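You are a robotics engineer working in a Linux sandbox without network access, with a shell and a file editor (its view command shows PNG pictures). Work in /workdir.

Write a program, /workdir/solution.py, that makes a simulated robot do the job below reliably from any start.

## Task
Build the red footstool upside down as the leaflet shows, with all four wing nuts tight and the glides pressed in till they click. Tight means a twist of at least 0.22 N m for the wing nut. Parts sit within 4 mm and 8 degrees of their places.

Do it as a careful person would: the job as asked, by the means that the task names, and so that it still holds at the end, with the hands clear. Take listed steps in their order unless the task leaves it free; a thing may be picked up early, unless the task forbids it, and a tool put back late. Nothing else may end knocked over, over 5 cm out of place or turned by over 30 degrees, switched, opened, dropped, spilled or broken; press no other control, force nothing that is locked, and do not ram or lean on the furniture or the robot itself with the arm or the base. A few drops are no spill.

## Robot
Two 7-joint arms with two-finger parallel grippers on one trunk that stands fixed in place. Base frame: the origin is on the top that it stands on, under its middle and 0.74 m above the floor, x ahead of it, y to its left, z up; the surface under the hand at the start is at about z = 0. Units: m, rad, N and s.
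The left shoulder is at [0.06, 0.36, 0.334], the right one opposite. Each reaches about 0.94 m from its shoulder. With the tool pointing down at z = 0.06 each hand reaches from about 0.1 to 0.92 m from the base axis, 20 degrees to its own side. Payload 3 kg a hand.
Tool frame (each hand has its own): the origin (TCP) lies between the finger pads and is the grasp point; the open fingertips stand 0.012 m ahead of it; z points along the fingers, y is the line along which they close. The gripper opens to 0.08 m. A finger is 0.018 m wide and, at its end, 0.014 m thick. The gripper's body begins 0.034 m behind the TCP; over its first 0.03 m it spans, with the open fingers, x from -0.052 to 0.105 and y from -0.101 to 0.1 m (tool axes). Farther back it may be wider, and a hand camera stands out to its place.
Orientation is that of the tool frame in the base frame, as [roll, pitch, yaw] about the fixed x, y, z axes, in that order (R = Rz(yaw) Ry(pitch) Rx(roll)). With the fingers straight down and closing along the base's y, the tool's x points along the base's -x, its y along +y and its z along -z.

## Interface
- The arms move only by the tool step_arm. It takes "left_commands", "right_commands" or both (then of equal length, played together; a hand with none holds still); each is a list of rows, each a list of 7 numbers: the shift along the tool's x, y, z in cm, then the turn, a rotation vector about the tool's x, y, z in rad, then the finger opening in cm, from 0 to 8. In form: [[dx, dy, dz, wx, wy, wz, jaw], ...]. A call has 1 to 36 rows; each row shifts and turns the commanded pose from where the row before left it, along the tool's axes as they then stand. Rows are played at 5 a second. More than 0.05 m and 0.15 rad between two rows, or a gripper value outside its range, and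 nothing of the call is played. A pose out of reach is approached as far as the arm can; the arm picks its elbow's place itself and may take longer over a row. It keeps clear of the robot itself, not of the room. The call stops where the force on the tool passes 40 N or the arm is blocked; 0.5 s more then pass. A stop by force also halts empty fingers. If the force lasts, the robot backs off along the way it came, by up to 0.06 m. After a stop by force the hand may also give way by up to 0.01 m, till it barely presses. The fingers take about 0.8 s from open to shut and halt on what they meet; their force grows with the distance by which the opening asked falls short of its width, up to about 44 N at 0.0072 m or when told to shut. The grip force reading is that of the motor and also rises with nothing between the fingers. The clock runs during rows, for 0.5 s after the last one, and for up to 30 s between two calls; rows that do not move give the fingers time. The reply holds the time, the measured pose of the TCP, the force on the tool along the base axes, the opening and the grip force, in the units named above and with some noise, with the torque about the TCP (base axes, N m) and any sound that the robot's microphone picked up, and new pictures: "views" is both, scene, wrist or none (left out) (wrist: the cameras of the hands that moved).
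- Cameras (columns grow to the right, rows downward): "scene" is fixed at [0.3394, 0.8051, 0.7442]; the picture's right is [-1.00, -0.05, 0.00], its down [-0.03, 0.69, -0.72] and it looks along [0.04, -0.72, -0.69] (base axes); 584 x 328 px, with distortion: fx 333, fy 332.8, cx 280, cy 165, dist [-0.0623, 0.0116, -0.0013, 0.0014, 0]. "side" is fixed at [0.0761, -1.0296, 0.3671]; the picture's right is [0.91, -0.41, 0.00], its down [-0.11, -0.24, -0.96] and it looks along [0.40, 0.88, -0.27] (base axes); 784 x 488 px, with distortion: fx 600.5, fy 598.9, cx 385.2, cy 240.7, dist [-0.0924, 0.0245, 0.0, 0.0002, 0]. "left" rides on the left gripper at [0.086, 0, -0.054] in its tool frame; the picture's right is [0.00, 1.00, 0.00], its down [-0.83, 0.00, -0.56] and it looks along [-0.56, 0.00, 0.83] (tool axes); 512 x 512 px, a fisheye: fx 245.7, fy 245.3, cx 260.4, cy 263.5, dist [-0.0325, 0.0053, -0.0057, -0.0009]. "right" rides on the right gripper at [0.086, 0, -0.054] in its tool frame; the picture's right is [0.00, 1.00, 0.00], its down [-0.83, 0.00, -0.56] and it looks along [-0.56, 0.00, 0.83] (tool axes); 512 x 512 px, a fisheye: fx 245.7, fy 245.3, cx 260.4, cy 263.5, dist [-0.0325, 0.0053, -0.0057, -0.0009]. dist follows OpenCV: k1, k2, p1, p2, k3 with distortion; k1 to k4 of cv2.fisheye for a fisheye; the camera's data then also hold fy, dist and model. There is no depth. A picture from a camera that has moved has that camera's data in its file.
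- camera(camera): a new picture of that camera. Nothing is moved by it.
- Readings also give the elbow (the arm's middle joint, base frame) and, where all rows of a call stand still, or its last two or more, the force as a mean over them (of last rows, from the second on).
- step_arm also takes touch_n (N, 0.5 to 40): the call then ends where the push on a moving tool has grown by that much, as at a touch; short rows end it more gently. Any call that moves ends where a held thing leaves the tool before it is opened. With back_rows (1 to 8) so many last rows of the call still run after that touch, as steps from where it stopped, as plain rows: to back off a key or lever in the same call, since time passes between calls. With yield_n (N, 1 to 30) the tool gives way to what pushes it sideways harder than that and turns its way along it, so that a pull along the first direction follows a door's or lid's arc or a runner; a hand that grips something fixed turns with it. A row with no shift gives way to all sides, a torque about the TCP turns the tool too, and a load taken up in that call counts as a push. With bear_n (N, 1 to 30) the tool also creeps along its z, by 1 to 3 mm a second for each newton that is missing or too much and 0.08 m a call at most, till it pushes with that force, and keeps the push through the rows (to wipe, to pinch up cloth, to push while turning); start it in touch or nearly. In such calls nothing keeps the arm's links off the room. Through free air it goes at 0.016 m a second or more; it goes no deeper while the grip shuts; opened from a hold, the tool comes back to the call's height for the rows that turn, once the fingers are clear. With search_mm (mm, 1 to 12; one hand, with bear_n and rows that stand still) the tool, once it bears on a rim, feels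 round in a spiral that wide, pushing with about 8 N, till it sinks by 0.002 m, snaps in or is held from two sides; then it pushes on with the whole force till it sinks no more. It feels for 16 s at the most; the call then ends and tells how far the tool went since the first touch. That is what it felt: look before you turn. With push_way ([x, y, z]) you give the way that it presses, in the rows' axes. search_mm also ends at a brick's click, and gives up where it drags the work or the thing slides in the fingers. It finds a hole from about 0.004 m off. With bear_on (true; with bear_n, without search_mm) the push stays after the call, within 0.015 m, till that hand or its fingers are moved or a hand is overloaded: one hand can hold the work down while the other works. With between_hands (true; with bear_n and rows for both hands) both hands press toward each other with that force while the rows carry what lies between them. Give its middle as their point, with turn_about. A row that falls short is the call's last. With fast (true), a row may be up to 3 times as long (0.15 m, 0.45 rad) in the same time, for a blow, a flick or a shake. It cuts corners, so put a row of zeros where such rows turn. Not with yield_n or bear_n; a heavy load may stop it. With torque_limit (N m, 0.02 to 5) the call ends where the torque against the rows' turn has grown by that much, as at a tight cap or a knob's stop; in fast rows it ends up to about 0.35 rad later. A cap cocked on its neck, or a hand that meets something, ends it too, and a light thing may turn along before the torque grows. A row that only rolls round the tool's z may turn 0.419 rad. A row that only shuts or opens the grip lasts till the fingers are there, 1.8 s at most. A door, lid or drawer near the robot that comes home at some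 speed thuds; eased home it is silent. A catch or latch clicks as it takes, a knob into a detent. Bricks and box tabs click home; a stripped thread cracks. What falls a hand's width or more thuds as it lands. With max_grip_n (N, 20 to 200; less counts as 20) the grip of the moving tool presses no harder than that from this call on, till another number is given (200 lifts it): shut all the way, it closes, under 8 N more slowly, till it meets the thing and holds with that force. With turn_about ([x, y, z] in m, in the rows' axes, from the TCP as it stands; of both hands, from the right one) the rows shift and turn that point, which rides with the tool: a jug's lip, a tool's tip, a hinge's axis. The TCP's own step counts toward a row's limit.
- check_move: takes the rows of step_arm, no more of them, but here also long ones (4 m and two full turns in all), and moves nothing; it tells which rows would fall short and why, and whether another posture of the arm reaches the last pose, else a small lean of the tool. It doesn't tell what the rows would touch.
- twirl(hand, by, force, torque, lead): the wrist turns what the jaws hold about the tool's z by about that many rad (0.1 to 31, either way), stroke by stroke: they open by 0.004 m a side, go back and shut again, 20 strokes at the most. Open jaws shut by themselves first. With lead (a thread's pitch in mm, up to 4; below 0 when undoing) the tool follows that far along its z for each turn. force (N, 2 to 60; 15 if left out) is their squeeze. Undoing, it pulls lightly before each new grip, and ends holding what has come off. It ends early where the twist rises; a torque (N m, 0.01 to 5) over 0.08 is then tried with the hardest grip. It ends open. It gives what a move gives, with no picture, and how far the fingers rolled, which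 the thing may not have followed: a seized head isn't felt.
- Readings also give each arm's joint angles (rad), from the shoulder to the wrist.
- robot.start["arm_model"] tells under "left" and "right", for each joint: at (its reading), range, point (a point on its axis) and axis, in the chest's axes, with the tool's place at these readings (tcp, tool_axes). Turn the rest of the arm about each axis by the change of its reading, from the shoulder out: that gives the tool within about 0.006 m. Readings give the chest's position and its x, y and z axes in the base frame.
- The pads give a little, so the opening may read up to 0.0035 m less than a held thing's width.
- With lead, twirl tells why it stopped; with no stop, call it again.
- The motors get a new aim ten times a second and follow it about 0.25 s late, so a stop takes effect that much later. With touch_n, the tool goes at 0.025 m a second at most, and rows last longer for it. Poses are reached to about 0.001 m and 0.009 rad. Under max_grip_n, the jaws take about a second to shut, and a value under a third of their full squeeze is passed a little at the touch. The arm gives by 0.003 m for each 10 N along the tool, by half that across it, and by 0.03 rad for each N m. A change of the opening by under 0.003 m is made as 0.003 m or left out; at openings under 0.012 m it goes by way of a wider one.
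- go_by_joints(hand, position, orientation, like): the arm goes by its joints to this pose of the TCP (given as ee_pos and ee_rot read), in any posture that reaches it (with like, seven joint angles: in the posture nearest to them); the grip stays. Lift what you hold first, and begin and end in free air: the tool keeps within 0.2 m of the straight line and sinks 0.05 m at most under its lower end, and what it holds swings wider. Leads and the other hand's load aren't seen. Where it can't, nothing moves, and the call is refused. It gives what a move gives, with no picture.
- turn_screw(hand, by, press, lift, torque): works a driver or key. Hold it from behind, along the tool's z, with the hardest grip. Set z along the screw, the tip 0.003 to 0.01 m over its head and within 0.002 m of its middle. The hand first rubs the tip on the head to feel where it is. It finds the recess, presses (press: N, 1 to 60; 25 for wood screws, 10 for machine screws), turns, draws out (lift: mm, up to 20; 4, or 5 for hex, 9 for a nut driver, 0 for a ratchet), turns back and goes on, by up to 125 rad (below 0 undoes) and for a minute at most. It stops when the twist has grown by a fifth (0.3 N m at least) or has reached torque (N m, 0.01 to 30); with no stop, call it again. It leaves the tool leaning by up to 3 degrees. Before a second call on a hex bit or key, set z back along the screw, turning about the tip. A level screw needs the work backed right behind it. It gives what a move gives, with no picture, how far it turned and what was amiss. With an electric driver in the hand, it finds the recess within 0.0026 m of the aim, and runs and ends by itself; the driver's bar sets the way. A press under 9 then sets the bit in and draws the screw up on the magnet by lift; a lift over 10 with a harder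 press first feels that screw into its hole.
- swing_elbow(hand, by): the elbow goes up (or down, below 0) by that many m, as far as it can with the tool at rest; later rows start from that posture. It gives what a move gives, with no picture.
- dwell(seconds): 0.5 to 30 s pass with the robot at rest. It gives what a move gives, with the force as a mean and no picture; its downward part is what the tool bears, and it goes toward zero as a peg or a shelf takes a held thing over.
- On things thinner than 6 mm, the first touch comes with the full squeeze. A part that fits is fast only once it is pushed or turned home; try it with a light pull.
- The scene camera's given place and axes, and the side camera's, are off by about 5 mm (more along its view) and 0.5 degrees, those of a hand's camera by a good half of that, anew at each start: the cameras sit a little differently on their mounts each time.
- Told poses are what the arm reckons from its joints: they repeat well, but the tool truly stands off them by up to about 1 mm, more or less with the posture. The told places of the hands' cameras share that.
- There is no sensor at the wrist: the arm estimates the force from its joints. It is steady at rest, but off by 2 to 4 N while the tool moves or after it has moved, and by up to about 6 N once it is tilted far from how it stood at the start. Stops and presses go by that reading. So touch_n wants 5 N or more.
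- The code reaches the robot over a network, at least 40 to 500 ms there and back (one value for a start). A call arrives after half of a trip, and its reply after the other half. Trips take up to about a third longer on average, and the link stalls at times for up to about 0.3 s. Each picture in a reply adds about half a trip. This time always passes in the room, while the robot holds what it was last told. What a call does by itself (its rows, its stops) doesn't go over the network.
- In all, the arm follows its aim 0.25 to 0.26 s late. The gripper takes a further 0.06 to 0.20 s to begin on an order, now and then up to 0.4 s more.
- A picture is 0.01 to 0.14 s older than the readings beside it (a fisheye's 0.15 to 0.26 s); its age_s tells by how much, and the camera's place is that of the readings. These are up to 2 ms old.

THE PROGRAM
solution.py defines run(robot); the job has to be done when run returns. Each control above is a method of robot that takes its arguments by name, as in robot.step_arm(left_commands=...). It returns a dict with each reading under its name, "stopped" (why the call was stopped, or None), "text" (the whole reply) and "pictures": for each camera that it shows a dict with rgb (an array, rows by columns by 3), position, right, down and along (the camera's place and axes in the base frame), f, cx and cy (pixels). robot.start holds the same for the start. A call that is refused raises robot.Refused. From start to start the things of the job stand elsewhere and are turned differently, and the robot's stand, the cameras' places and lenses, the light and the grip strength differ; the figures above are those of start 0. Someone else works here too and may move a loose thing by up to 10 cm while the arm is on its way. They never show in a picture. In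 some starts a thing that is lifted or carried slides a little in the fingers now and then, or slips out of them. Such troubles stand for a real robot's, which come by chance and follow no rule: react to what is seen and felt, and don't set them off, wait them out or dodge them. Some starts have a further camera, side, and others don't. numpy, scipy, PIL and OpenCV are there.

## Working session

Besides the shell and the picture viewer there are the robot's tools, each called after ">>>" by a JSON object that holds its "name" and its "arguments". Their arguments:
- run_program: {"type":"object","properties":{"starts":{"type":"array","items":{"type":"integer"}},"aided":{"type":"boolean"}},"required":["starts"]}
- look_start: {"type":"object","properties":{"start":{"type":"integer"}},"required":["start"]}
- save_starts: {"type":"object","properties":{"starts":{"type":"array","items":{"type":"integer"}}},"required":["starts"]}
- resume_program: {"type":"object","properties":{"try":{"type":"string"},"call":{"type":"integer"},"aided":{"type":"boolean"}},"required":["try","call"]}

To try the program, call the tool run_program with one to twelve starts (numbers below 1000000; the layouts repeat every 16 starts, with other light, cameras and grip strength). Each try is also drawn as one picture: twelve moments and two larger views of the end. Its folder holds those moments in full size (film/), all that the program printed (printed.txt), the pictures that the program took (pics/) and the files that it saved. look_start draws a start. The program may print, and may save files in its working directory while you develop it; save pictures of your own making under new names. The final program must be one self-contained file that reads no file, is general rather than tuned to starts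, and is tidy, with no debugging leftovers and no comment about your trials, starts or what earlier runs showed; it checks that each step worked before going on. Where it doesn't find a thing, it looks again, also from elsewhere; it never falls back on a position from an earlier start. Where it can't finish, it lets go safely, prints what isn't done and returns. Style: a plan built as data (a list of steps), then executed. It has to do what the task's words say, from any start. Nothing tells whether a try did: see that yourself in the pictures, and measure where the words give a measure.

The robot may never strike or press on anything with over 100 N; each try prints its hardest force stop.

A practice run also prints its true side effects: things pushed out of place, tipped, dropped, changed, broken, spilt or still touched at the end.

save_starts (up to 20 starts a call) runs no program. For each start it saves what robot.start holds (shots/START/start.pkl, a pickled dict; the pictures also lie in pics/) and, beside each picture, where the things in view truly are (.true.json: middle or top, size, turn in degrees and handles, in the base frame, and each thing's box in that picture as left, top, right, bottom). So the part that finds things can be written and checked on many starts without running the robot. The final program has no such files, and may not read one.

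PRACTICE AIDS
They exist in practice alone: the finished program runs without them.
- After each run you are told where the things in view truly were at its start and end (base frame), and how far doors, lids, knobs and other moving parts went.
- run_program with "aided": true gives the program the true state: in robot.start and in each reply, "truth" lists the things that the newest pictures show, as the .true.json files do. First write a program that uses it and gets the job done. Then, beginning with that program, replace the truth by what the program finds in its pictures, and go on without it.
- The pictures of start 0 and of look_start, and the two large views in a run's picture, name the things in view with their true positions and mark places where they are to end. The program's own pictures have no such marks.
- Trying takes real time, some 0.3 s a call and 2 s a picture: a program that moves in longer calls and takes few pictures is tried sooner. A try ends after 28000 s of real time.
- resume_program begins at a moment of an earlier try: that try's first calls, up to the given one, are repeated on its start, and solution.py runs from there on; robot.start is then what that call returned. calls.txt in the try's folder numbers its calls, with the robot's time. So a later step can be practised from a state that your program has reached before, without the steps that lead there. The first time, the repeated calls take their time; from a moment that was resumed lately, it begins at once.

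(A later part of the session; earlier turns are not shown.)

```bash
cd /workdir; cat src/80_job.py src/85_nuts.py src/90_plan.py
```

```text
# ---------------------------------------------------------------- taking parts and setting them in

HOPS = np.concatenate([np.zeros((2, 3)), ring(6)[[0, 3, 1, 4, 2, 5]] * 0.0013, ring(4) * 0.0025])
STANDS = {shape: [UPRIGHT] + [resting(shape, Y, angle) for angle in angles] for shape, angles in (
    (LEG, ()), (LONG_RAIL, (90, -90)), (NOTCHED_RAIL, (90, -90)), (LONG_CLEAT, ()), (SHORT_CLEAT, ()), (NUT, ()), (GLIDE, (50, 90)))}


class Builder(Workplace):
    """Moves parts from the table into the stool."""

    def __init__(self, robot):
        super().__init__(robot)
        self.mishaps, self.clicked, self.upset = [], set(), False

    def target(self, seat):
        return (self.built[seat.base] if seat.base else self.top).T @ seat.T

    def sits(self, body, seat):
        T = inv(self.target(seat)) @ twins(body)[0]
        return any(np.less(gap(T, turned(Z, a * DEG)), (0.004, 0.2)).all() for a in seat.turns)

    def spots(self, shape):
        """Sites where a part may be set down to be taken anew: on free stretches of the table, a nut also on a leg."""
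        xs, ys = np.arange(0.16, 0.62, 0.02), np.arange(self.ends[0] + 0.14, self.ends[1] - 0.14, 0.02)
        places = np.stack(np.meshgrid(xs, ys, [0]), -1).reshape(-1, 3)
        clouds = [apply(b.T, b.shape.cloud) for b in self.things if b is not self.active.held]
        tree = cKDTree(np.concatenate(clouds + [ring(60) * 0.13 + arm.chain.shoulder for arm in self.arms])[:, :2])
        near_base = np.min([norm((places - arm.chain.shoulder)[:, :2]) for arm in self.arms], 0) < 0.2
        worth, sites = tree.query(places[:, :2])[0].clip(max=0.15) - 0.08 * np.abs(places[:, 1]) - near_base, []
        for _ in range(5):
            place = places[worth.argmax()]
            worth[norm(places - place) < 0.15] = -2
            for rest, yaw in itertools.product(STANDS[shape], ROUND):
                T = pose(place, Z * yaw * DEG) @ pose(apply(rest, shape.middle) * (-1, -1, 0)) @ rest
                if tree.query(apply(T, shape.cloud[::9])[:, :2])[0].min() > 0.015:
                    sites += [Site(T, drop=drop, cost=drop / 0.012 + 0.6 * (rest is not UPRIGHT))
                              for drop in ((0, 0.006, 0.012, 0.018) if shape is GLIDE else (0, 0.003))]
        if shape is NUT:
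            sites += [Site(self.built[seat].T @ seat_pose(0, 0, LEG_TOP, yaw), cost=0.4) for seat in LEG_SEATS for yaw in ROUND]
        return sites

    def planner(self, bodies):
        return Planner({arm: self.room(arm) for arm in self.arms}, self.active, bodies, self.mishaps)

    def choose(self, seats):
        """The next move towards one of the seats; parts that lie awkwardly go first, while there is most room."""
        shape = seats[0].shape
        goals = [Site(self.target(seat) @ turned(Z, a * DEG), seat.high, drop, 10 * drop, seat=seat)
                 for seat in seats for a in seat.turns for drop in seat.drops]
        bodies = [self.active.held] if self.active.held else self.loose(shape)
        awkward = [b for b in bodies if twins(b)[0][2, 2] < 0.9]
        for group in awkward, [b for b in bodies if b not in awkward]:
            move = group and self.planner(group).best(goals, lambda: self.spots(shape))
            if move:
                return move
        raise Trouble(f"no {shape.name} {'can be brought to its place' if bodies else 'is to be seen'}")

    def see(self, body, views):
        """Fits a loose part anew, which has to be about where it was."""
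        free = ON_TABLE if on_table(body) else leeway(1.5, 1.5)
        seen = self.refit(body, views, free, 3 * free)
        if seen.score < 0.3:
            self.lose(body)
            raise Trouble(f'the {body.shape.name} is not where it was')
        if body.shape is LEG:
            turn_to_slots(seen, views, [b for b in self.things if b is not body], bias=0.5)
        body.T, body.score = seen.T, seen.score

    def see_held(self, arm, view):
        """Measures how the part sits in the fingers, where it may have slid."""
        seen = self.refit(arm.held, [view], leeway((1.5, 0.4, 1), (0.7, 1.5, 1.5), arm.T), leeway((5, 0.4, 5), (0.7, 7, 1.5), arm.T))
        if seen.score > 0.15:
            arm.held.T, arm.in_hand = seen.T, inv(arm.T) @ seen.T

    def take(self, move):
        """Takes a part and lifts it; tells False, with nothing done, where it stands too far from where it was thought to."""
        arm, grasp, site = move.arm, move.grasp, move.start.site
        body, site.body.T = site.body, site.T
        arm.fingers(grasp.width + SPARE)
        self.travel(arm, move.start.posture)
        for high in (0.03, 0):
            self.see(body, [self.look(arm)])
            if np.greater(gap(body.T @ grasp.T, site.T @ grasp.T), (0.006, 0.15)).any():
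                arm.rise()
                return False
            arm.feel(raised(body.T @ grasp.T, high))
        arm.fingers(0)
        if arm.empty or abs(arm.width + 0.001 - grasp.width) > 0.004:
            raise Trouble(f'the fingers missed the {body.shape.name}')
        arm.held, arm.in_hand = body, inv(grasp.T)
        arm.rise()
        self.see_held(arm, self.look(arm))
        return True

    def leave(self, arm, T):
        """Lets go of the held part, withdraws, and looks whether it stays in this pose."""
        body = arm.held
        arm.let_go()
        body.T = T
        arm.rise()
        return body, self.look(arm)

    def set_down(self, move):
        arm, site = move.arm, move.goal.site
        self.travel(arm, move.goal.posture)
        self.see_held(arm, self.look(arm))
        goal = site.T @ inv(arm.in_hand)
        arm.feel(raised(goal, site.drop + 0.008))
        arm.move(raised(goal, site.drop or -0.002), 0.006, touch_n=6)
        body, view = self.leave(arm, site.T)
        self.see(body, [view])

    def put_aside(self):
        body = self.active.held
        move = self.planner([body]).best(self.spots(body.shape), list)
        if not move:
            raise Trouble(f'there is no room to set the {body.shape.name} down')
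        self.set_down(move)

    def see_base(self, seat, view):
        """Fits anew what a seat belongs to."""
        seen = self.see_top([view])
        if seat.base:
            leg = self.refit(self.built[seat.base], [view], leeway((1.5, 1.5, 0.7), (0.7, 0.7, 1)))
            self.built[seat.base].T, seen = leg.T, leg.score > 0.4
        if not seen:
            raise Trouble('the stool is not where it was')

    def push_in(self, arm, goal, seat, drop):
        """Lowers the held part into its seat by feel; tells whether it went in."""
        for force in (8, 20):
            arm.move(raised(goal, drop or -0.002 - force / 3000), 0.008, touch_n=force)
            high = arm.T[2, 3] - goal[2, 3]
            if seat.shape is NUT:
                arm.move(raised(arm.aim, 0.007), 0.005, touch_n=7)
                return arm.T[2, 3] - goal[2, 3] - high < 0.003 and abs(high) < 0.006
            if high < drop + 0.003 or high > seat.entry - 0.003:
                break
        return high < drop + 0.003

    def insert(self, move):
        """Brings the held part into a seat, unless what is seen above it calls for another plan."""
        arm, site, seat = move.arm, move.goal.site, move.goal.site.seat
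        turn = inv(self.target(seat)) @ site.T

        def sight():
            view = self.look(arm)
            self.see_held(arm, view)
            self.see_base(seat, view)
            return self.target(seat) @ turn @ inv(arm.in_hand)

        self.travel(arm, move.goal.posture)
        goal = sight()
        if np.greater(gap(goal, site.T @ move.grasp.T), (0.005, 0.08)).any():
            return
        arm.reach(raised(goal, move.goal.high + site.drop))
        arm.feel(raised(goal, seat.entry + 0.008))
        for hop in HOPS:
            goal, clicks = pose(hop) @ sight(), arm.clicks
            arm.feel(raised(goal, seat.entry + 0.004))
            if self.push_in(arm, goal, seat, site.drop):
                self.clicked |= {seat} if arm.clicks > clicks else set()
                body, view = self.leave(arm, self.target(seat) @ turn)
                self.see_base(seat, view)
                body.T = self.target(seat) @ turn
                return self.see(body, [view])
            arm.reach(raised(goal, seat.entry + 0.008), 0.03)
        arm.rise()
        self.mishaps.append(site.T @ move.grasp.T)
        self.put_aside()
        raise Trouble(f'the {seat.shape.name} does not go in')

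    def set_in(self, seats):
        """Fills one of the seats, and gives that seat once its part has been seen in it."""
        shape = seats[0].shape
        for attempt in range(10):
            if not self.active.held:
                for body, seat in itertools.product(self.loose(shape), seats):
                    if self.sits(body, seat):
                        self.built[seat] = body
                        return seat
                if self.lacks(shape) and not (attempt and self.loose(shape)):
                    self.find(shape, 3 if self.loose(shape) else 8)
                    continue
            move = self.choose(seats)
            if move.arm.held or self.take(move):
                (self.insert if move.goal.site.seat else self.set_down)(move)
        raise Trouble(f'the {shape.name} does not get to its place')

    def lay_out(self, shapes):
        """Finds the top and the parts, and makes sure of the side on which each leg has its slots."""
        views = self.survey()
        for shape in PARTS:
            self.find(shape, 2)
        for leg in self.loose(LEG):
            if turn_to_slots(leg, views, self.things) < 0.6:
                turn_to_slots(leg, views + self.look_around(leg.middle), self.things)
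        return shapes[0]

    def recover(self):
        """After trouble: frees the hand, withdraws it, and looks what has become of the things around it."""
        arm, self.upset = self.active, False
        place = arm.T[:3, 3]
        if arm.held and arm.empty:
            self.lose(arm.held)
            arm.held = None
        elif arm.width > arm.opening + 0.002 and not arm.held:
            arm.let_go()
        if arm.ceiling > place[2] + 0.01:
            self.mishaps.append(arm.aim)
        arm.rise()
        if self.bodies:
            self.review(place)

    def stand_back(self, postures):
        """Sets down what a hand still holds, and parks both arms."""
        if self.active.held:
            self.put_aside()
        self.travel(self.active, postures[0])
        return postures[0]


# ---------------------------------------------------------------- work with an empty hand: the wing nuts and the glides

TIGHT = 0.42       # N m as the arm reckons it, well above what is asked for
WRIST_GIVE = 0.03  # rad for each N m


class Chore(NamedTuple):
    cost: float
    opening: float
    poses: list


def orbit(centre, yaw, pitch):
    """Twelve tool poses that take the shut fingertips clockwise round an upright axis, while the hand sways above them."""
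    level, out = hand_down(centre, yaw), []
    for way in apply(turned(Z, 15 * DEG), ring(12)):
        aside = np.sign(way) * (0.009, 0.014, 0) + 0.0098 * way
        out.append(level @ pose(aside, np.cross(Z, aside) / 0.16) @ turned(Y, pitch) @ pose(-0.012 * Z))
    return out


def cranks(foot):
    return [Chore(abs(pitch) / 30, 0, orbit(foot + Z * (0.011 + abs(pitch) * 1e-4), yaw * DEG, pitch * DEG))
            for yaw in range(0, 360, 6) for pitch in (0, 10, 20, -15)]


def strokes(foot, wings):
    """Turns of the hand that drive the wings. Jaws that stand well ahead of them do so as they shut, or hold their tips."""
    out = []
    for ahead, pitch, half, sweep in itertools.product(range(0, 91, 6), (0, 10, 20, -10), (0, 180), (0, 12, 24, 36, 48)):
        yaws = wings + (half - ahead - np.arange(0, sweep + 1, 12)) * DEG
        poses = [hand_down(foot + Z * (0.018 + abs(pitch) * 1e-4), yaw, pitch * DEG) for yaw in yaws]
        gain = sweep + (ahead - 27 if ahead < 55 else 0)
        out += [Chore(abs(pitch) / 60 + 0.4 * (ahead > 45) + max(0, 45 - gain) / 15, 0.042, poses)] * (gain > 10)
    return out


class Fitter(Builder):
    """Tightens and presses home what has been set in."""

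    def prepare(self, chores, seat):
        """Picks a cheap chore that a hand has room for, and brings that hand above its first pose."""
        rooms, but, best = {arm: self.room(arm) for arm in self.arms}, [self.built[seat]], (np.inf,)
        low = [b for b in self.bodies if b.shape is not LEG]
        for chore in sorted(chores, key=lambda c: c.cost):
            if chore.cost + 0.3 > best[0]:
                break
            solids, first, room = hand_solids(chore.opening), chore.poses[0], rooms[self.active]
            if any(room.around_tool(T, solids, but) < 0.003 for T in chore.poses[::-1]):
                continue
            from_legs = min(room.around_tool(T, solids, low) for T in chore.poses)
            cost = chore.cost + 3 * max(0, 1 - from_legs / 0.012) ** 2 + room.shaft(first, seat.high, solids, but)
            for arm, room in rooms.items() if cost < best[0] else ():
                strain, q = room.posture(first, seat.high, solids, arm.q)
                total = cost + strain + 0.4 * (arm is not self.active) + sum(np.less(gap(first, T), (0.05, 0.3)).all() for T in self.mishaps)
                if total < best[0]:
                    way, miss = arm.chain.follow(q, [raised(first, seat.high / 2)] + chore.poses)
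                    if miss < 0.001 and arm.chain.slack(way).min() > 0.04 and room.around_arm(way, solids).min() > 0.002:
                        best = total, arm, chore, q
        if len(best) == 1:
            raise Trouble(f'no hand has room at the {seat.shape.name}')
        _, arm, chore, q = best
        arm.fingers(chore.opening)
        self.travel(arm, q)
        return arm, chore

    def foot(self, seat):
        """Where a wing nut stands once it is tight."""
        return apply(self.target(seat), Z * (CAUGHT + CLEAT_FOOT + CLEAT_RISE - LOW_STUD) * MM)

    def see_nut(self, arm, seat):
        """Looks how far a wing nut is on its stud, and how its wings stand."""
        nut, view = self.built[seat], self.look(arm)
        self.see_base(seat, view)
        others, T = [b for b in self.things if b is not nut], self.target(seat)
        T = raised(T, np.clip(nut.T[2, 3], self.foot(seat)[2], T[2, 3]) - T[2, 3])
        seen = max((fit(Body(NUT, T @ turned(Z, a * DEG)), [view], others, leeway((0.6, 0.6, 2), (0.5, 0.5, 8)))
                    for a in range(0, 180, 20)), key=lambda b: b.score)
        nut.T, nut.score = seen.T, seen.score
        if seen.score < 0.25:
            raise Trouble('the wing nut is not to be seen on its stud')

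    def close_in(self, arm, seat, poses, foot):
        """Comes down close over poses that were planned for a nut's foot, and gives them for where that is now."""
        for _ in range(2):
            if arm.T[2, 3] > poses[0][2, 3] + 0.05:
                self.see_base(seat, self.look(arm))
                arm.reach(raised(pose(self.foot(seat) - foot) @ poses[0], arm.aim[2, 3] - poses[0][2, 3]))
        arm.feel(raised(pose(self.foot(seat) - foot) @ poses[0], 0.035))
        self.see_nut(arm, seat)
        return [pose(self.foot(seat) - foot) @ T for T in poses]

    def spin_down(self, seat):
        """Spins a wing nut down its stud with the fingertips, till it stalls twice at one place."""
        foot = self.foot(seat)
        arm, chore = self.prepare(cranks(foot), seat)
        for _ in range(8):
            poses = self.close_in(arm, seat, chore.poses, foot)
            wings = self.built[seat].T[:3, 0]
            ways = unit(np.array([apply(T, 0.012 * Z) for T in poses]) - self.foot(seat))
            k, stalls = np.abs(ways @ wings).argmin(), 0
            arm.feel(raised(poses[k], 0.03))
            arm.feel(poses[k])
            while stalls < 2 and arm.play([poses[(k + j) % 12] for j in range(1, 37 if not stalls else 5)], touch_n=10)['stopped']:
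                k, stalls = np.argmin([gap(T, arm.aim)[0] for T in poses]) - 1, stalls + 1
                arm.move(poses[k], 0.03)
            arm.reach(raised(arm.aim, 0.03), 0.05)
            if stalls == 2:
                self.see_nut(arm, seat)
                return arm.rise()
        raise Trouble('the wing nut does not come down')

    def stroke(self, seat):
        """Turns a wing nut on by its wings as far as there is room; tells whether it has become tight."""
        foot = self.foot(seat)
        arm, chore = self.prepare(strokes(foot, yaw_of(self.built[seat].T)), seat)
        poses = self.close_in(arm, seat, chore.poses, foot)
        arm.feel(poses[0])

        def twist(T):
            arm.play([T] * 3)
            return (arm.torque[2] + rotvec(arm.T @ inv(T))[2] / WRIST_GIVE) / 2

        idle, twists = twist(poses[0]), [0]
        arm.fingers(0)
        for T in [poses[0]] * 2 + [between(A, B, s) for A, B in zip(poses, poses[1:]) for s in (1 / 3, 2 / 3, 1)]:
            twists.append(twist(T) - idle)
            if min(twists[-2:]) > TIGHT:
                break
        arm.fingers(chore.opening)
        arm.reach(raised(arm.aim, 0.035), 0.05)
        self.see_nut(arm, seat)
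        arm.rise()
        return min(twists[-2:]) > TIGHT

    def tighten(self, seats):
        for _ in range(3):
            self.spin_down(seats[0])
            if any(self.stroke(seats[0]) for _ in range(4)):
                return seats[0]
        raise Trouble('the wing nut does not get tight')

    def press(self, seats):
        """Presses a glide home with the shut fingertips, unless it has clicked already."""
        seat = seats[0]
        if seat not in self.clicked:
            head = apply(self.target(seat), Z * (GLIDE_TOP * MM + 0.012))
            arm, chore = self.prepare([Chore(0, 0, [hand_down(head, yaw * DEG)]) for yaw in ROUND], seat)
            before, clicks = self.target(seat), arm.clicks
            self.see_base(seat, self.look(arm))
            goal = pose((self.target(seat) - before)[:3, 3]) @ chore.poses[0]
            arm.feel(raised(goal, 0.008))
            arm.move(raised(goal, -0.016), 0.006, touch_n=32)
            arm.rise()
            if arm.clicks == clicks:
                raise Trouble('the glide did not click')
        return seat


# ---------------------------------------------------------------- the plan

class Step(NamedTuple):
    """Its action does the work at one of the targets that are left, checks it, and gives that target."""
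    words: str
    action: object
    targets: list


PLAN = [
    Step('find the top and the parts', Fitter.lay_out, [TOP]),
    Step('set the legs into the sockets, slots inward', Fitter.set_in, LEG_SEATS),
    Step('slide the long rails into the slots', Fitter.set_in, LONG_RAIL_SEATS),
    Step('slide the notched rails into the slots, notch up', Fitter.set_in, NOTCHED_RAIL_SEATS),
    Step('lay the long cleat over its studs', Fitter.set_in, LONG_CLEAT_SEATS),
    Step('lay the short cleat over its studs', Fitter.set_in, SHORT_CLEAT_SEATS),
    Step('start the wing nuts on the studs', Fitter.set_in, NUT_SEATS),
    Step('tighten the wing nuts', Fitter.tighten, NUT_SEATS),
    Step('set the glides into the legs', Fitter.set_in, GLIDE_SEATS),
    Step('press the glides till they click', Fitter.press, GLIDE_SEATS),
]
LAST_STEP = Step('take the hands clear', Fitter.stand_back, [PARKED])
PATIENCE = 8  # how much trouble one step may meet


def carry_out(shop, step):
    """Does a step, with a new start after each trouble; tells whether it is done."""
    left = list(step.targets)
    for _ in range(len(left) + PATIENCE):
        try:
            if shop.upset:
                shop.recover()
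            done = step.action(shop, left)
            left = [target for target in left if target is not done]
        except Trouble as trouble:
            print(f'{step.words}: {trouble}')
            shop.upset = True
        if not left:
            return True
    return False


def run(robot):
    shop = Fitter(robot)
    undone = list(itertools.dropwhile(lambda step: carry_out(shop, step), PLAN))
    if not carry_out(shop, LAST_STEP):
        undone.append(LAST_STEP)
    print('Not done: ' + '; '.join(step.words for step in undone) if undone else 'The footstool is built.')
```

```bash
cd /workdir; cat dev/harness.py dev/tail.py dev/lg.sh dev/t8.py dev/t_plan.py dev/both.sh; ls dev data runs | head -150
```

```text
# ======== dev harness
import pickle, time, io, traceback
np.set_printoptions(precision=2, suppress=True, linewidth=200)
LOGF = open('log.txt', 'w', buffering=1)
def SAY(*a): print(*a, file=LOGF)
def NOTE(what, body, before, axes=None):
    s = strayed(body, before); R = (before if axes is None else axes)[:3, :3]
    SAY(f'  {what} {body.shape.name} score {body.score:.2f} at', body.T[:3, 3] / MM, f'yaw {yaw_of(body.T) / DEG:.1f} tilt {np.arccos(body.T[2, 2].clip(-1, 1)) / DEG:.1f} moved', s[:3] @ R / MM, s[3:] @ R / DEG)
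class Spy:
    def __init__(s, robot, calls=0): s.r, s.start, s.Refused, s.calls, s.last = robot, robot.start, robot.Refused, calls, robot.start
    def __getattr__(s, name):
        def call(**k):
            s.calls += 1
            hand = k.get('hand') or ('left' if 'left_commands' in k else 'right')
            opts = {a: (len(b) if a.endswith('commands') else b) for a, b in k.items() if a not in ('position', 'orientation', 'like', 'hand') and b != 'none'}
            try: r = getattr(s.r, name)(**k)
            except s.r.Refused as e:
                SAY(f'#{s.calls} {name} REFUSED', e, np.array(s.last[hand + '_joint angles']), np.array(k.get('like', 0))); raise
            if hand + '_ee_pos' in r:
                s.last = r
                if 'like' in k and np.abs(np.array(r[hand + '_joint angles']) - k['like'])[[1, 3, 5]].max() > 0.08: SAY('  OTHER POSTURE', np.array(r[hand + '_joint angles']), np.array(k['like']))
                extra = [l for l in r['text'].split('\n') if l and not l.startswith(('time', 'left_', 'right_', 'chest', 'left joints allow', 'right joints allow', 'stopped'))]
                SAY(f'#{s.calls} t{r["time"]:.1f} {hand[0]} {name[:7]}', ' '.join(f'{a[:5]}={b}' for a, b in opts.items()), 'p', np.array(r[hand + '_ee_pos']) / MM, 'F', np.array(r[hand + '_contact_force']).round(1), 'M', np.array(r[hand + '_ft_torque']),
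                    f'w{r[hand + "_gripper_width"] / MM:.1f} g{r[hand + "_grip_force"]}', (r['stopped'] or '').split('; the commanded')[0].replace('the force on the tool changed by as much as was asked', 'TOUCH'), ' | '.join(extra)[:400])
            return r
        return call
SHAPES = {k: v for k, v in globals().items() if isinstance(v, Shape)}
SHAPES.update({f'{k}{i}': s for k, v in list(globals().items()) if k.endswith('_SEATS') for i, s in enumerate(v)})
def save(shop, name, extra=None):
    ids = {id(v): k for k, v in SHAPES.items()}; spy = shop.arms[0].robot
    class P(pickle.Pickler):
        def persistent_id(s, o):
            if o is spy: return 'robot'
            if isinstance(o, type) and o.__module__ == Body.__module__: return 'class ' + o.__name__
            return ids.get(id(o))
    with open(f'{name}.pkl', 'wb') as f: P(f).dump((spy.calls, shop, extra))
    SAY(f'== saved {name} at call {spy.calls}, cpu {time.process_time():.0f}')
def restore(robot, path):
    spy = Spy(robot)
    class U(pickle.Unpickler):
        def persistent_load(s, k): return spy if k == 'robot' else globals()[k[6:]] if k.startswith('class ') else SHAPES[k]
    spy.calls, shop, extra = U(open(path, 'rb')).load()
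    for arm in shop.arms:
        if arm.hand + '_ee_pos' in robot.start: arm.note(robot.start)
        vars(arm).setdefault('aim', arm.T); vars(arm).setdefault('refused', [])
    return shop, extra
_look = Workplace.look
def look_and_keep(self, arm, *a, **k):
    view = _look(self, arm, *a, **k); view.call = arm.robot.calls
    tones, view.tones = view.tones, None
    keep = copy.copy(view); keep.lens = copy.deepcopy(view.lens); view.tones = tones
    pickle.dump(({k: v for k, v in vars(keep).items() if k not in ('lens', 'hand')}, keep.lens.shift, keep.lens.gains, arm.width, arm.hand, [(b.shape.name, b.T, b is arm.held, b in self.built.values()) for b in self.bodies]), open(f'v{view.call}.pkl', 'wb'))
    return view
Workplace.look = look_and_keep
def wrap_method(cls, name, fn):
    old = getattr(cls, name)
    setattr(cls, name, lambda self, *a, **k: fn(old, self, *a, **k))
def _refit(old, self, body, views, *lee):
    seen = old(self, body, views, *lee)
    NOTE('held' if body is self.active.held else 'refit', seen, body.T, self.active.T if body is self.active.held else None); return seen
wrap_method(Workplace, 'refit', _refit)
def describe(m):
    g, s = m.grasp.T, m.goal.site
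    return f"{m.arm.hand[0]}{m.cost:.1f} x{g[0,3]*1000:.0f} z{g[2,3]*1000:.0f} p{np.degrees(np.arctan2(g[2,0],-g[2,2])):.0f} w{m.grasp.width*1000:.0f}" + (f' d{s.drop*1000:.0f}' if s.drop else '') + (' from ' + str((m.start.site.T[:3, 3] / MM).round()) if m.start else ' held') + ('' if s.seat else f' SPOT tilt{np.degrees(np.arccos(s.T[2,2].clip(-1,1))):.0f}') + ' to ' + str((s.T[:3, 3] / MM).round())
def _choose(old, self, seats):
    t = time.process_time(); m = old(self, seats); SAY(f'-- choose {seats[0].shape.name}: {describe(m)} ({time.process_time() - t:.1f}s)'); return m
wrap_method(Builder, 'choose', _choose)
def _prepare(old, self, chores, seat):
    t = time.process_time(); arm, c = old(self, chores, seat); T = inv(self.top.T) @ c.poses[0]
    SAY(f'-- prepare {arm.hand[0]}{c.cost:.1f} y{np.degrees(np.arctan2(-T[1,1],T[0,1])):.0f} p{np.degrees(np.arcsin(T[2,0])):.0f} n{len(c.poses)} ({time.process_time() - t:.1f}s)'); return arm, c
wrap_method(Fitter, 'prepare', _prepare)
def _see_nut(old, self, arm, seat):
    before = self.built[seat].T
    try: return old(self, arm, seat)
    finally: NOTE('nut', self.built[seat], before)
wrap_method(Fitter, 'see_nut', _see_nut)
def _search(old, self, shapes, views, region, *a):
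    known = list(self.bodies); old(self, shapes, views, region, *a)
    for b in self.bodies:
        if b not in known: NOTE('found', b, b.T)
    SAY('  hints', [(h.shape.name, (h.middle / MM).round().tolist(), round(h.score, 2)) for h in self.hints][:6])
wrap_method(Workplace, 'search', _search)
def _review(old, self, place, *a): SAY('-- review', place / MM); return old(self, place, *a)
wrap_method(Workplace, 'review', _review)
_trouble = Trouble.__init__
def _told(self, *a): _trouble(self, *a); SAY('!! TROUBLE', *a, '<', ' '.join(f.name for f in traceback.extract_stack()[-6:-1]))
Trouble.__init__ = _told
def _turn_to_slots(leg, views, others, bias=0.0, old=turn_to_slots):
    before = leg.T; sure = old(leg, views, others, bias); SAY(f'  slots sure {sure:.2f} turned {gap(before, leg.T)[1] / DEG:.0f} bias {bias} at', leg.middle / MM); return sure
turn_to_slots = _turn_to_slots
def dev_run(robot, resume=None, stop=None):
    """resume: checkpoint path; stop: index of the last plan step"""
    try:
        shop, (first, left) = restore(robot, resume) if resume else (Fitter(Spy(robot)), (0, None))
        for k, step in list(enumerate(PLAN + [LAST_STEP]))[first:None if stop is None else stop + 1]:
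            def action(shop, left, k=k, step=step):
                done = getattr(Fitter, step.action.__name__ if step.action.__name__ != '<lambda>' else step.action.name)(shop, left)
                rest = [i for i, t in enumerate(step.targets) if any(t is l for l in left) and t is not done]
                save(shop, f's{k}_{len(step.targets) - len(rest)}', (k, rest) if rest else (k + 1, None)); return done
            targets = [step.targets[i] for i in left] if k == first and left else step.targets
            if not carry_out(shop, Step(step.words, action, targets)):
                print('FAILED', step.words); save(shop, 'failed', (k, None)); carry_out(shop, LAST_STEP); return
        print('DONE')
    except Exception:
        SAY(traceback.format_exc()); print('CRASH', traceback.format_exc()[-600:])

def run(robot):
    dev_run(robot)
#!/bin/bash
# compact log: lg.sh RUN [from_call [to_call]]   (env V=1 keeps force/torque and look rows)
python3 - "$@" <<'PY'
import sys,re,glob,os
f=glob.glob(f'/workdir/runs/{sys.argv[1]}*/log.txt')[0]; a=int(sys.argv[2]) if len(sys.argv)>2 else 0; b=int(sys.argv[3]) if len(sys.argv)>3 else 1e9
call=0; V=os.environ.get('V')
for l in open(f):
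    m=re.match(r'#(\d+)',l); call=int(m[1]) if m else call
    if not a<=call<=b: continue
    l=re.sub(r'step_ar (right|left_)=','',l.rstrip()); l=re.sub(r' +',' ',l).replace('[ ','[').replace(' ]',']').replace('views=wrist','V').replace('go_by_j','J')
    l=re.sub(r'stopped in row (\d+) \((right|left) hand\):',r'row\1',l); l=re.sub(r'(\d)\.(?=[ \]])',r'\1',l)
    if l.startswith((' refit',' held',' nut',' found')): l=re.sub(r'(\.\d)\d(?=[ \]])',lambda m:m[1],l.split(' at ')[1]).join([l.split(' at ')[0].replace('score ','')+' ',''])
    if not V:
        l=re.sub(r' M \[.*?\]','',l); l=re.sub(r' g[\d.]+','',l)
        if ' V ' in l: l=l.split(' ')[0]+' V'
        f3=re.search(r' F \[(.*?)\]',l)
        if f3 and max(abs(float(x)) for x in f3[1].split())<5: l=l.replace(f3[0],'')
    print(l[:230])
PY

def run(robot):
    try:
        shop, _ = restore(robot, '/workdir/runs/028_start14/s0_1.pkl')
        for a in shop.arms: a.barred = []
        def drag(body, top, shift, yaw, pitch, force, side=0):
            head = apply(body.T, (side, 0, top * MM))
            T = hand_down(head, yaw * DEG, pitch * DEG); T = raised(T, head[2] - apply(T, TIPS)[:, 2].min()); T = pose((head - apply(T, TIPS)[apply(T, TIPS)[:, 2].round(5) == apply(T, TIPS)[:, 2].round(5).min()].mean(0))) @ T
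            _, arm, q = min(((*shop.room(a).posture(T, 0.065, hand_solids(0), a.q), a) for a in shop.arms), key=lambda c: c[0]) and min(((c, a, q) for a in shop.arms for c, q in [shop.room(a).posture(T, 0.065, hand_solids(0), a.q)]), key=lambda c: c[0])
            arm.fingers(0); shop.travel(arm, q); shop.see(body, [shop.look(arm)]); before = body.T
            arm.feel(raised(T, 0.008)); arm.move(raised(T, -0.006), 0.005, touch_n=force)
            arm.play([arm.aim] * 3)
            arm.move(pose(shift) @ arm.aim, 0.02, touch_n=20); arm.play([arm.aim] * 3)
            arm.rise(); body.T = pose(shift) @ body.T
            seen = shop.refit(body, [shop.look(arm)], 2 * ON_TABLE, 5 * ON_TABLE); body.T = before
            alt = shop.refit(body, [shop.look(arm)], 2 * ON_TABLE); body.T = max(seen, alt, key=lambda b: b.score).T
            SAY('DRAG', body.shape.name, 'asked', np.array(shift) / MM, 'got', strayed(body, before)[:3] / MM, strayed(body, before)[3:] / DEG)
        c = shop.loose(SHORT_CLEAT)[0]; c.T = twins(c)[0]
        drag(c, CLEAT_TOP, (0.0, 0.05, 0), 180, 0, 6)
        drag(c, CLEAT_TOP, (0.03, -0.04, 0), 180, 0, 10, 0.04)
        drag(c, CLEAT_TOP, (-0.03, 0.0, 0), 180, -20, 6, -0.03)
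        n = min(shop.loose(NUT), key=lambda b: norm(b.middle - (0.27, 0.45, 0)))
        drag(n, 21, (-0.01, 0.02, 0), 0, 0, 6)
        n = min(shop.loose(NUT), key=lambda b: norm(b.middle - (0.09, 0.13, 0)))
        drag(n, 21, (0.03, -0.02, 0), 180, 0, 6)
        g = min(shop.loose(GLIDE), key=lambda b: norm(b.middle - (0.29, 0.52, 0)))
        drag(g, GLIDE_TOP, (0.0, 0.03, 0), 0, 0, 6)
    except Exception:
        SAY(traceback.format_exc())
import sys; sys.path.insert(0,'/workdir/dev')
from dv import *
BYNAME={s.name:s for s in STOCK}
class FakeRobot:
    def __init__(s,n): s.start=pickle.load(open(f'/workdir/shots/{n%16}/start.pkl','rb'))
def swing(arm,q):
    arm.q=q; arm.T=arm.aim=arm.chain.frames(q)[7]; arm.swings=getattr(arm,'swings',0)+1
    if arm.held: arm.held.T=arm.T@arm.in_hand
    return True
def fingers(arm,o): arm.opening=o; arm.width=o
Arm.swing=swing; Arm.fingers=fingers
def shop_of(n):
    shop=Fitter(FakeRobot(n))
    shop.bodies=[Body(BYNAME[k],T,s) for k,T,s in pickle.load(open(f'/workdir/data/found{n}.pkl','rb'))]
    shop.fixed[1:]=[Body(NEXT_TABLE, pose((0, y + 0.22 * np.sign(y), 0))) for y in (-0.72,0.72)]
    for a in shop.arms: a.swing(PARKED)
    return shop
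def describe(m):
    g=m.grasp.T; s=m.goal.site
    return f"{m.arm.hand[0]}{m.cost:.1f} x{g[0,3]*1000:.0f} z{g[2,3]*1000:.0f} p{np.degrees(np.arctan2(g[2,0],-g[2,2])):.0f}"+(f' d{s.drop*1000:.0f}' if s.drop else '')+('' if s.seat else f' SPOT tilt{np.degrees(np.arccos(s.T[2,2].clip(-1,1))):.0f} z{s.T[2,3]*1000:.0f}')
def do(shop,m):
    arm,b=m.arm,m.start.site.body; b.T=m.start.site.T
    arm.fingers(m.grasp.width+SPARE); shop.travel(arm,m.start.posture)
    arm.fingers(m.grasp.width); arm.held,arm.in_hand=b,inv(m.grasp.T); b.T=arm.T@arm.in_hand
    try: shop.travel(arm,m.goal.posture)
    finally:
        arm.held=None; b.T=m.goal.site.T; arm.fingers(m.grasp.width+LET_GO)
        if m.goal.site.seat: shop.built[m.goal.site.seat]=b
def fill(shop,seats,force=True):
    out=[]
    for _ in range(len(seats)+4):
        free=[s for s in seats if s not in shop.built]
        if not free: break
        try:
            m=shop.choose(free); out.append(describe(m)); do(shop,m)
        except Trouble as e:
            loose=shop.loose(seats[0].shape)
            out.append(f'!!{e} {[b.T[:3,3].round(2).tolist() for b in loose]}')
            if free[0] not in shop.built:
                b=loose[0] if loose else Body(seats[0].shape,np.eye(4)); b.T=shop.target(free[0]); shop.built[free[0]]=b
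                if not loose: shop.bodies.append(b)
    return out
def chore(shop,chores,seat):
    try:
        arm,c=shop.prepare(chores,seat); T=inv(shop.top.T)@c.poses[0]
        return f'{arm.hand[0]}{c.cost:.1f} y{np.degrees(np.arctan2(-T[1,1],T[0,1])):.0f} p{np.degrees(np.arcsin(T[2,0])):.0f} n{len(c.poses)}'
    except Trouble as e: return f'!!{e}'
if __name__=='__main__':
  for n in map(int,sys.argv[1:]):
    shop=shop_of(n); print('layout',n)
    for step in PLAN[1:]:
        t=time.time()
        if step.action is Fitter.set_in: out=fill(shop,step.targets)
        elif step.action is Fitter.tighten:
            out=[]
            for s in step.targets:
                foot=shop.foot(s); out.append(chore(shop,cranks(foot),s)); shop.built[s].T[2,3]=foot[2]
                out.append(chore(shop,strokes(foot,shop.rng.uniform(0,3.14)),s))
        else: out=[chore(shop,[Chore(0,0,[hand_down(apply(shop.target(s),Z*(GLIDE_TOP*MM+0.012)),y*DEG)]) for y in ROUND],s) for s in step.targets]
        print(f'  {step.targets[0].shape.name} {time.time()-t:.0f}s:',' | '.join(out),flush=True)
#!/bin/bash
# both.sh script.py : runs it on the 16 layouts in two halves
cd /workdir/dev; export OMP_NUM_THREADS=1
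timeout ${T:-570} python3 $1 0 1 2 3 4 5 6 7 > /tmp/a.txt 2>&1 & timeout ${T:-570} python3 $1 8 9 10 11 12 13 14 15 > /tmp/b.txt 2>&1; wait; cat /tmp/a.txt /tmp/b.txt
data:
found0.pkl
found1.pkl
found10.pkl
found11.pkl
found12.pkl
found13.pkl
found14.pkl
found15.pkl
found17.pkl
found2.pkl
found3.pkl
found4.pkl
found5.pkl
found6.pkl
found7.pkl
found8.pkl
found9.pkl
survey0.pkl
survey1.pkl
survey10.pkl
survey11.pkl
survey12.pkl
survey13.pkl
survey14.pkl
survey15.pkl
survey17.pkl
survey2.pkl
survey3.pkl
survey4.pkl
survey5.pkl
survey6.pkl
survey7.pkl
survey8.pkl
survey9.pkl

dev:
all_detect.sh
both.sh
ck.py
dims.py
dv.py
fake.py
geo.py
harness.py
lg.sh
lib.py
lib0.py
maps.py
mont.py
probes.py
t1.py
t2.py
t3.py
t4.py
t5.py
t6.py
t7.py
t8.py
t_crank.py
t_detect.py
t_own.py
t_path.py
t_plan.py
t_probe2.py
t_stand.py
t_stand2.py
t_survey.py
t_why.py
t_yaws.py
tail.py
vv.py

runs:
002_start0
003_start0
004_start0
004_start14
004_start15
004_start4
006_start1
007_start0
007_start10
007_start11
007_start12
007_start2
007_start3
007_start4
007_start5
007_start6
007_start7
007_start8
007_start9
008_start13
008_start14
008_start15
008_start17
009_start14
010_start14
011_start14
012_start14
013_start14
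014_start14
014_start2
014_start4
015_start14
016_start14
017_start14
018_start14
019_start14
020_start14
021_start14
022_start14
023_start14
024_start14
025_start14
026_start14
027_start14
028_start14
029_start14
```

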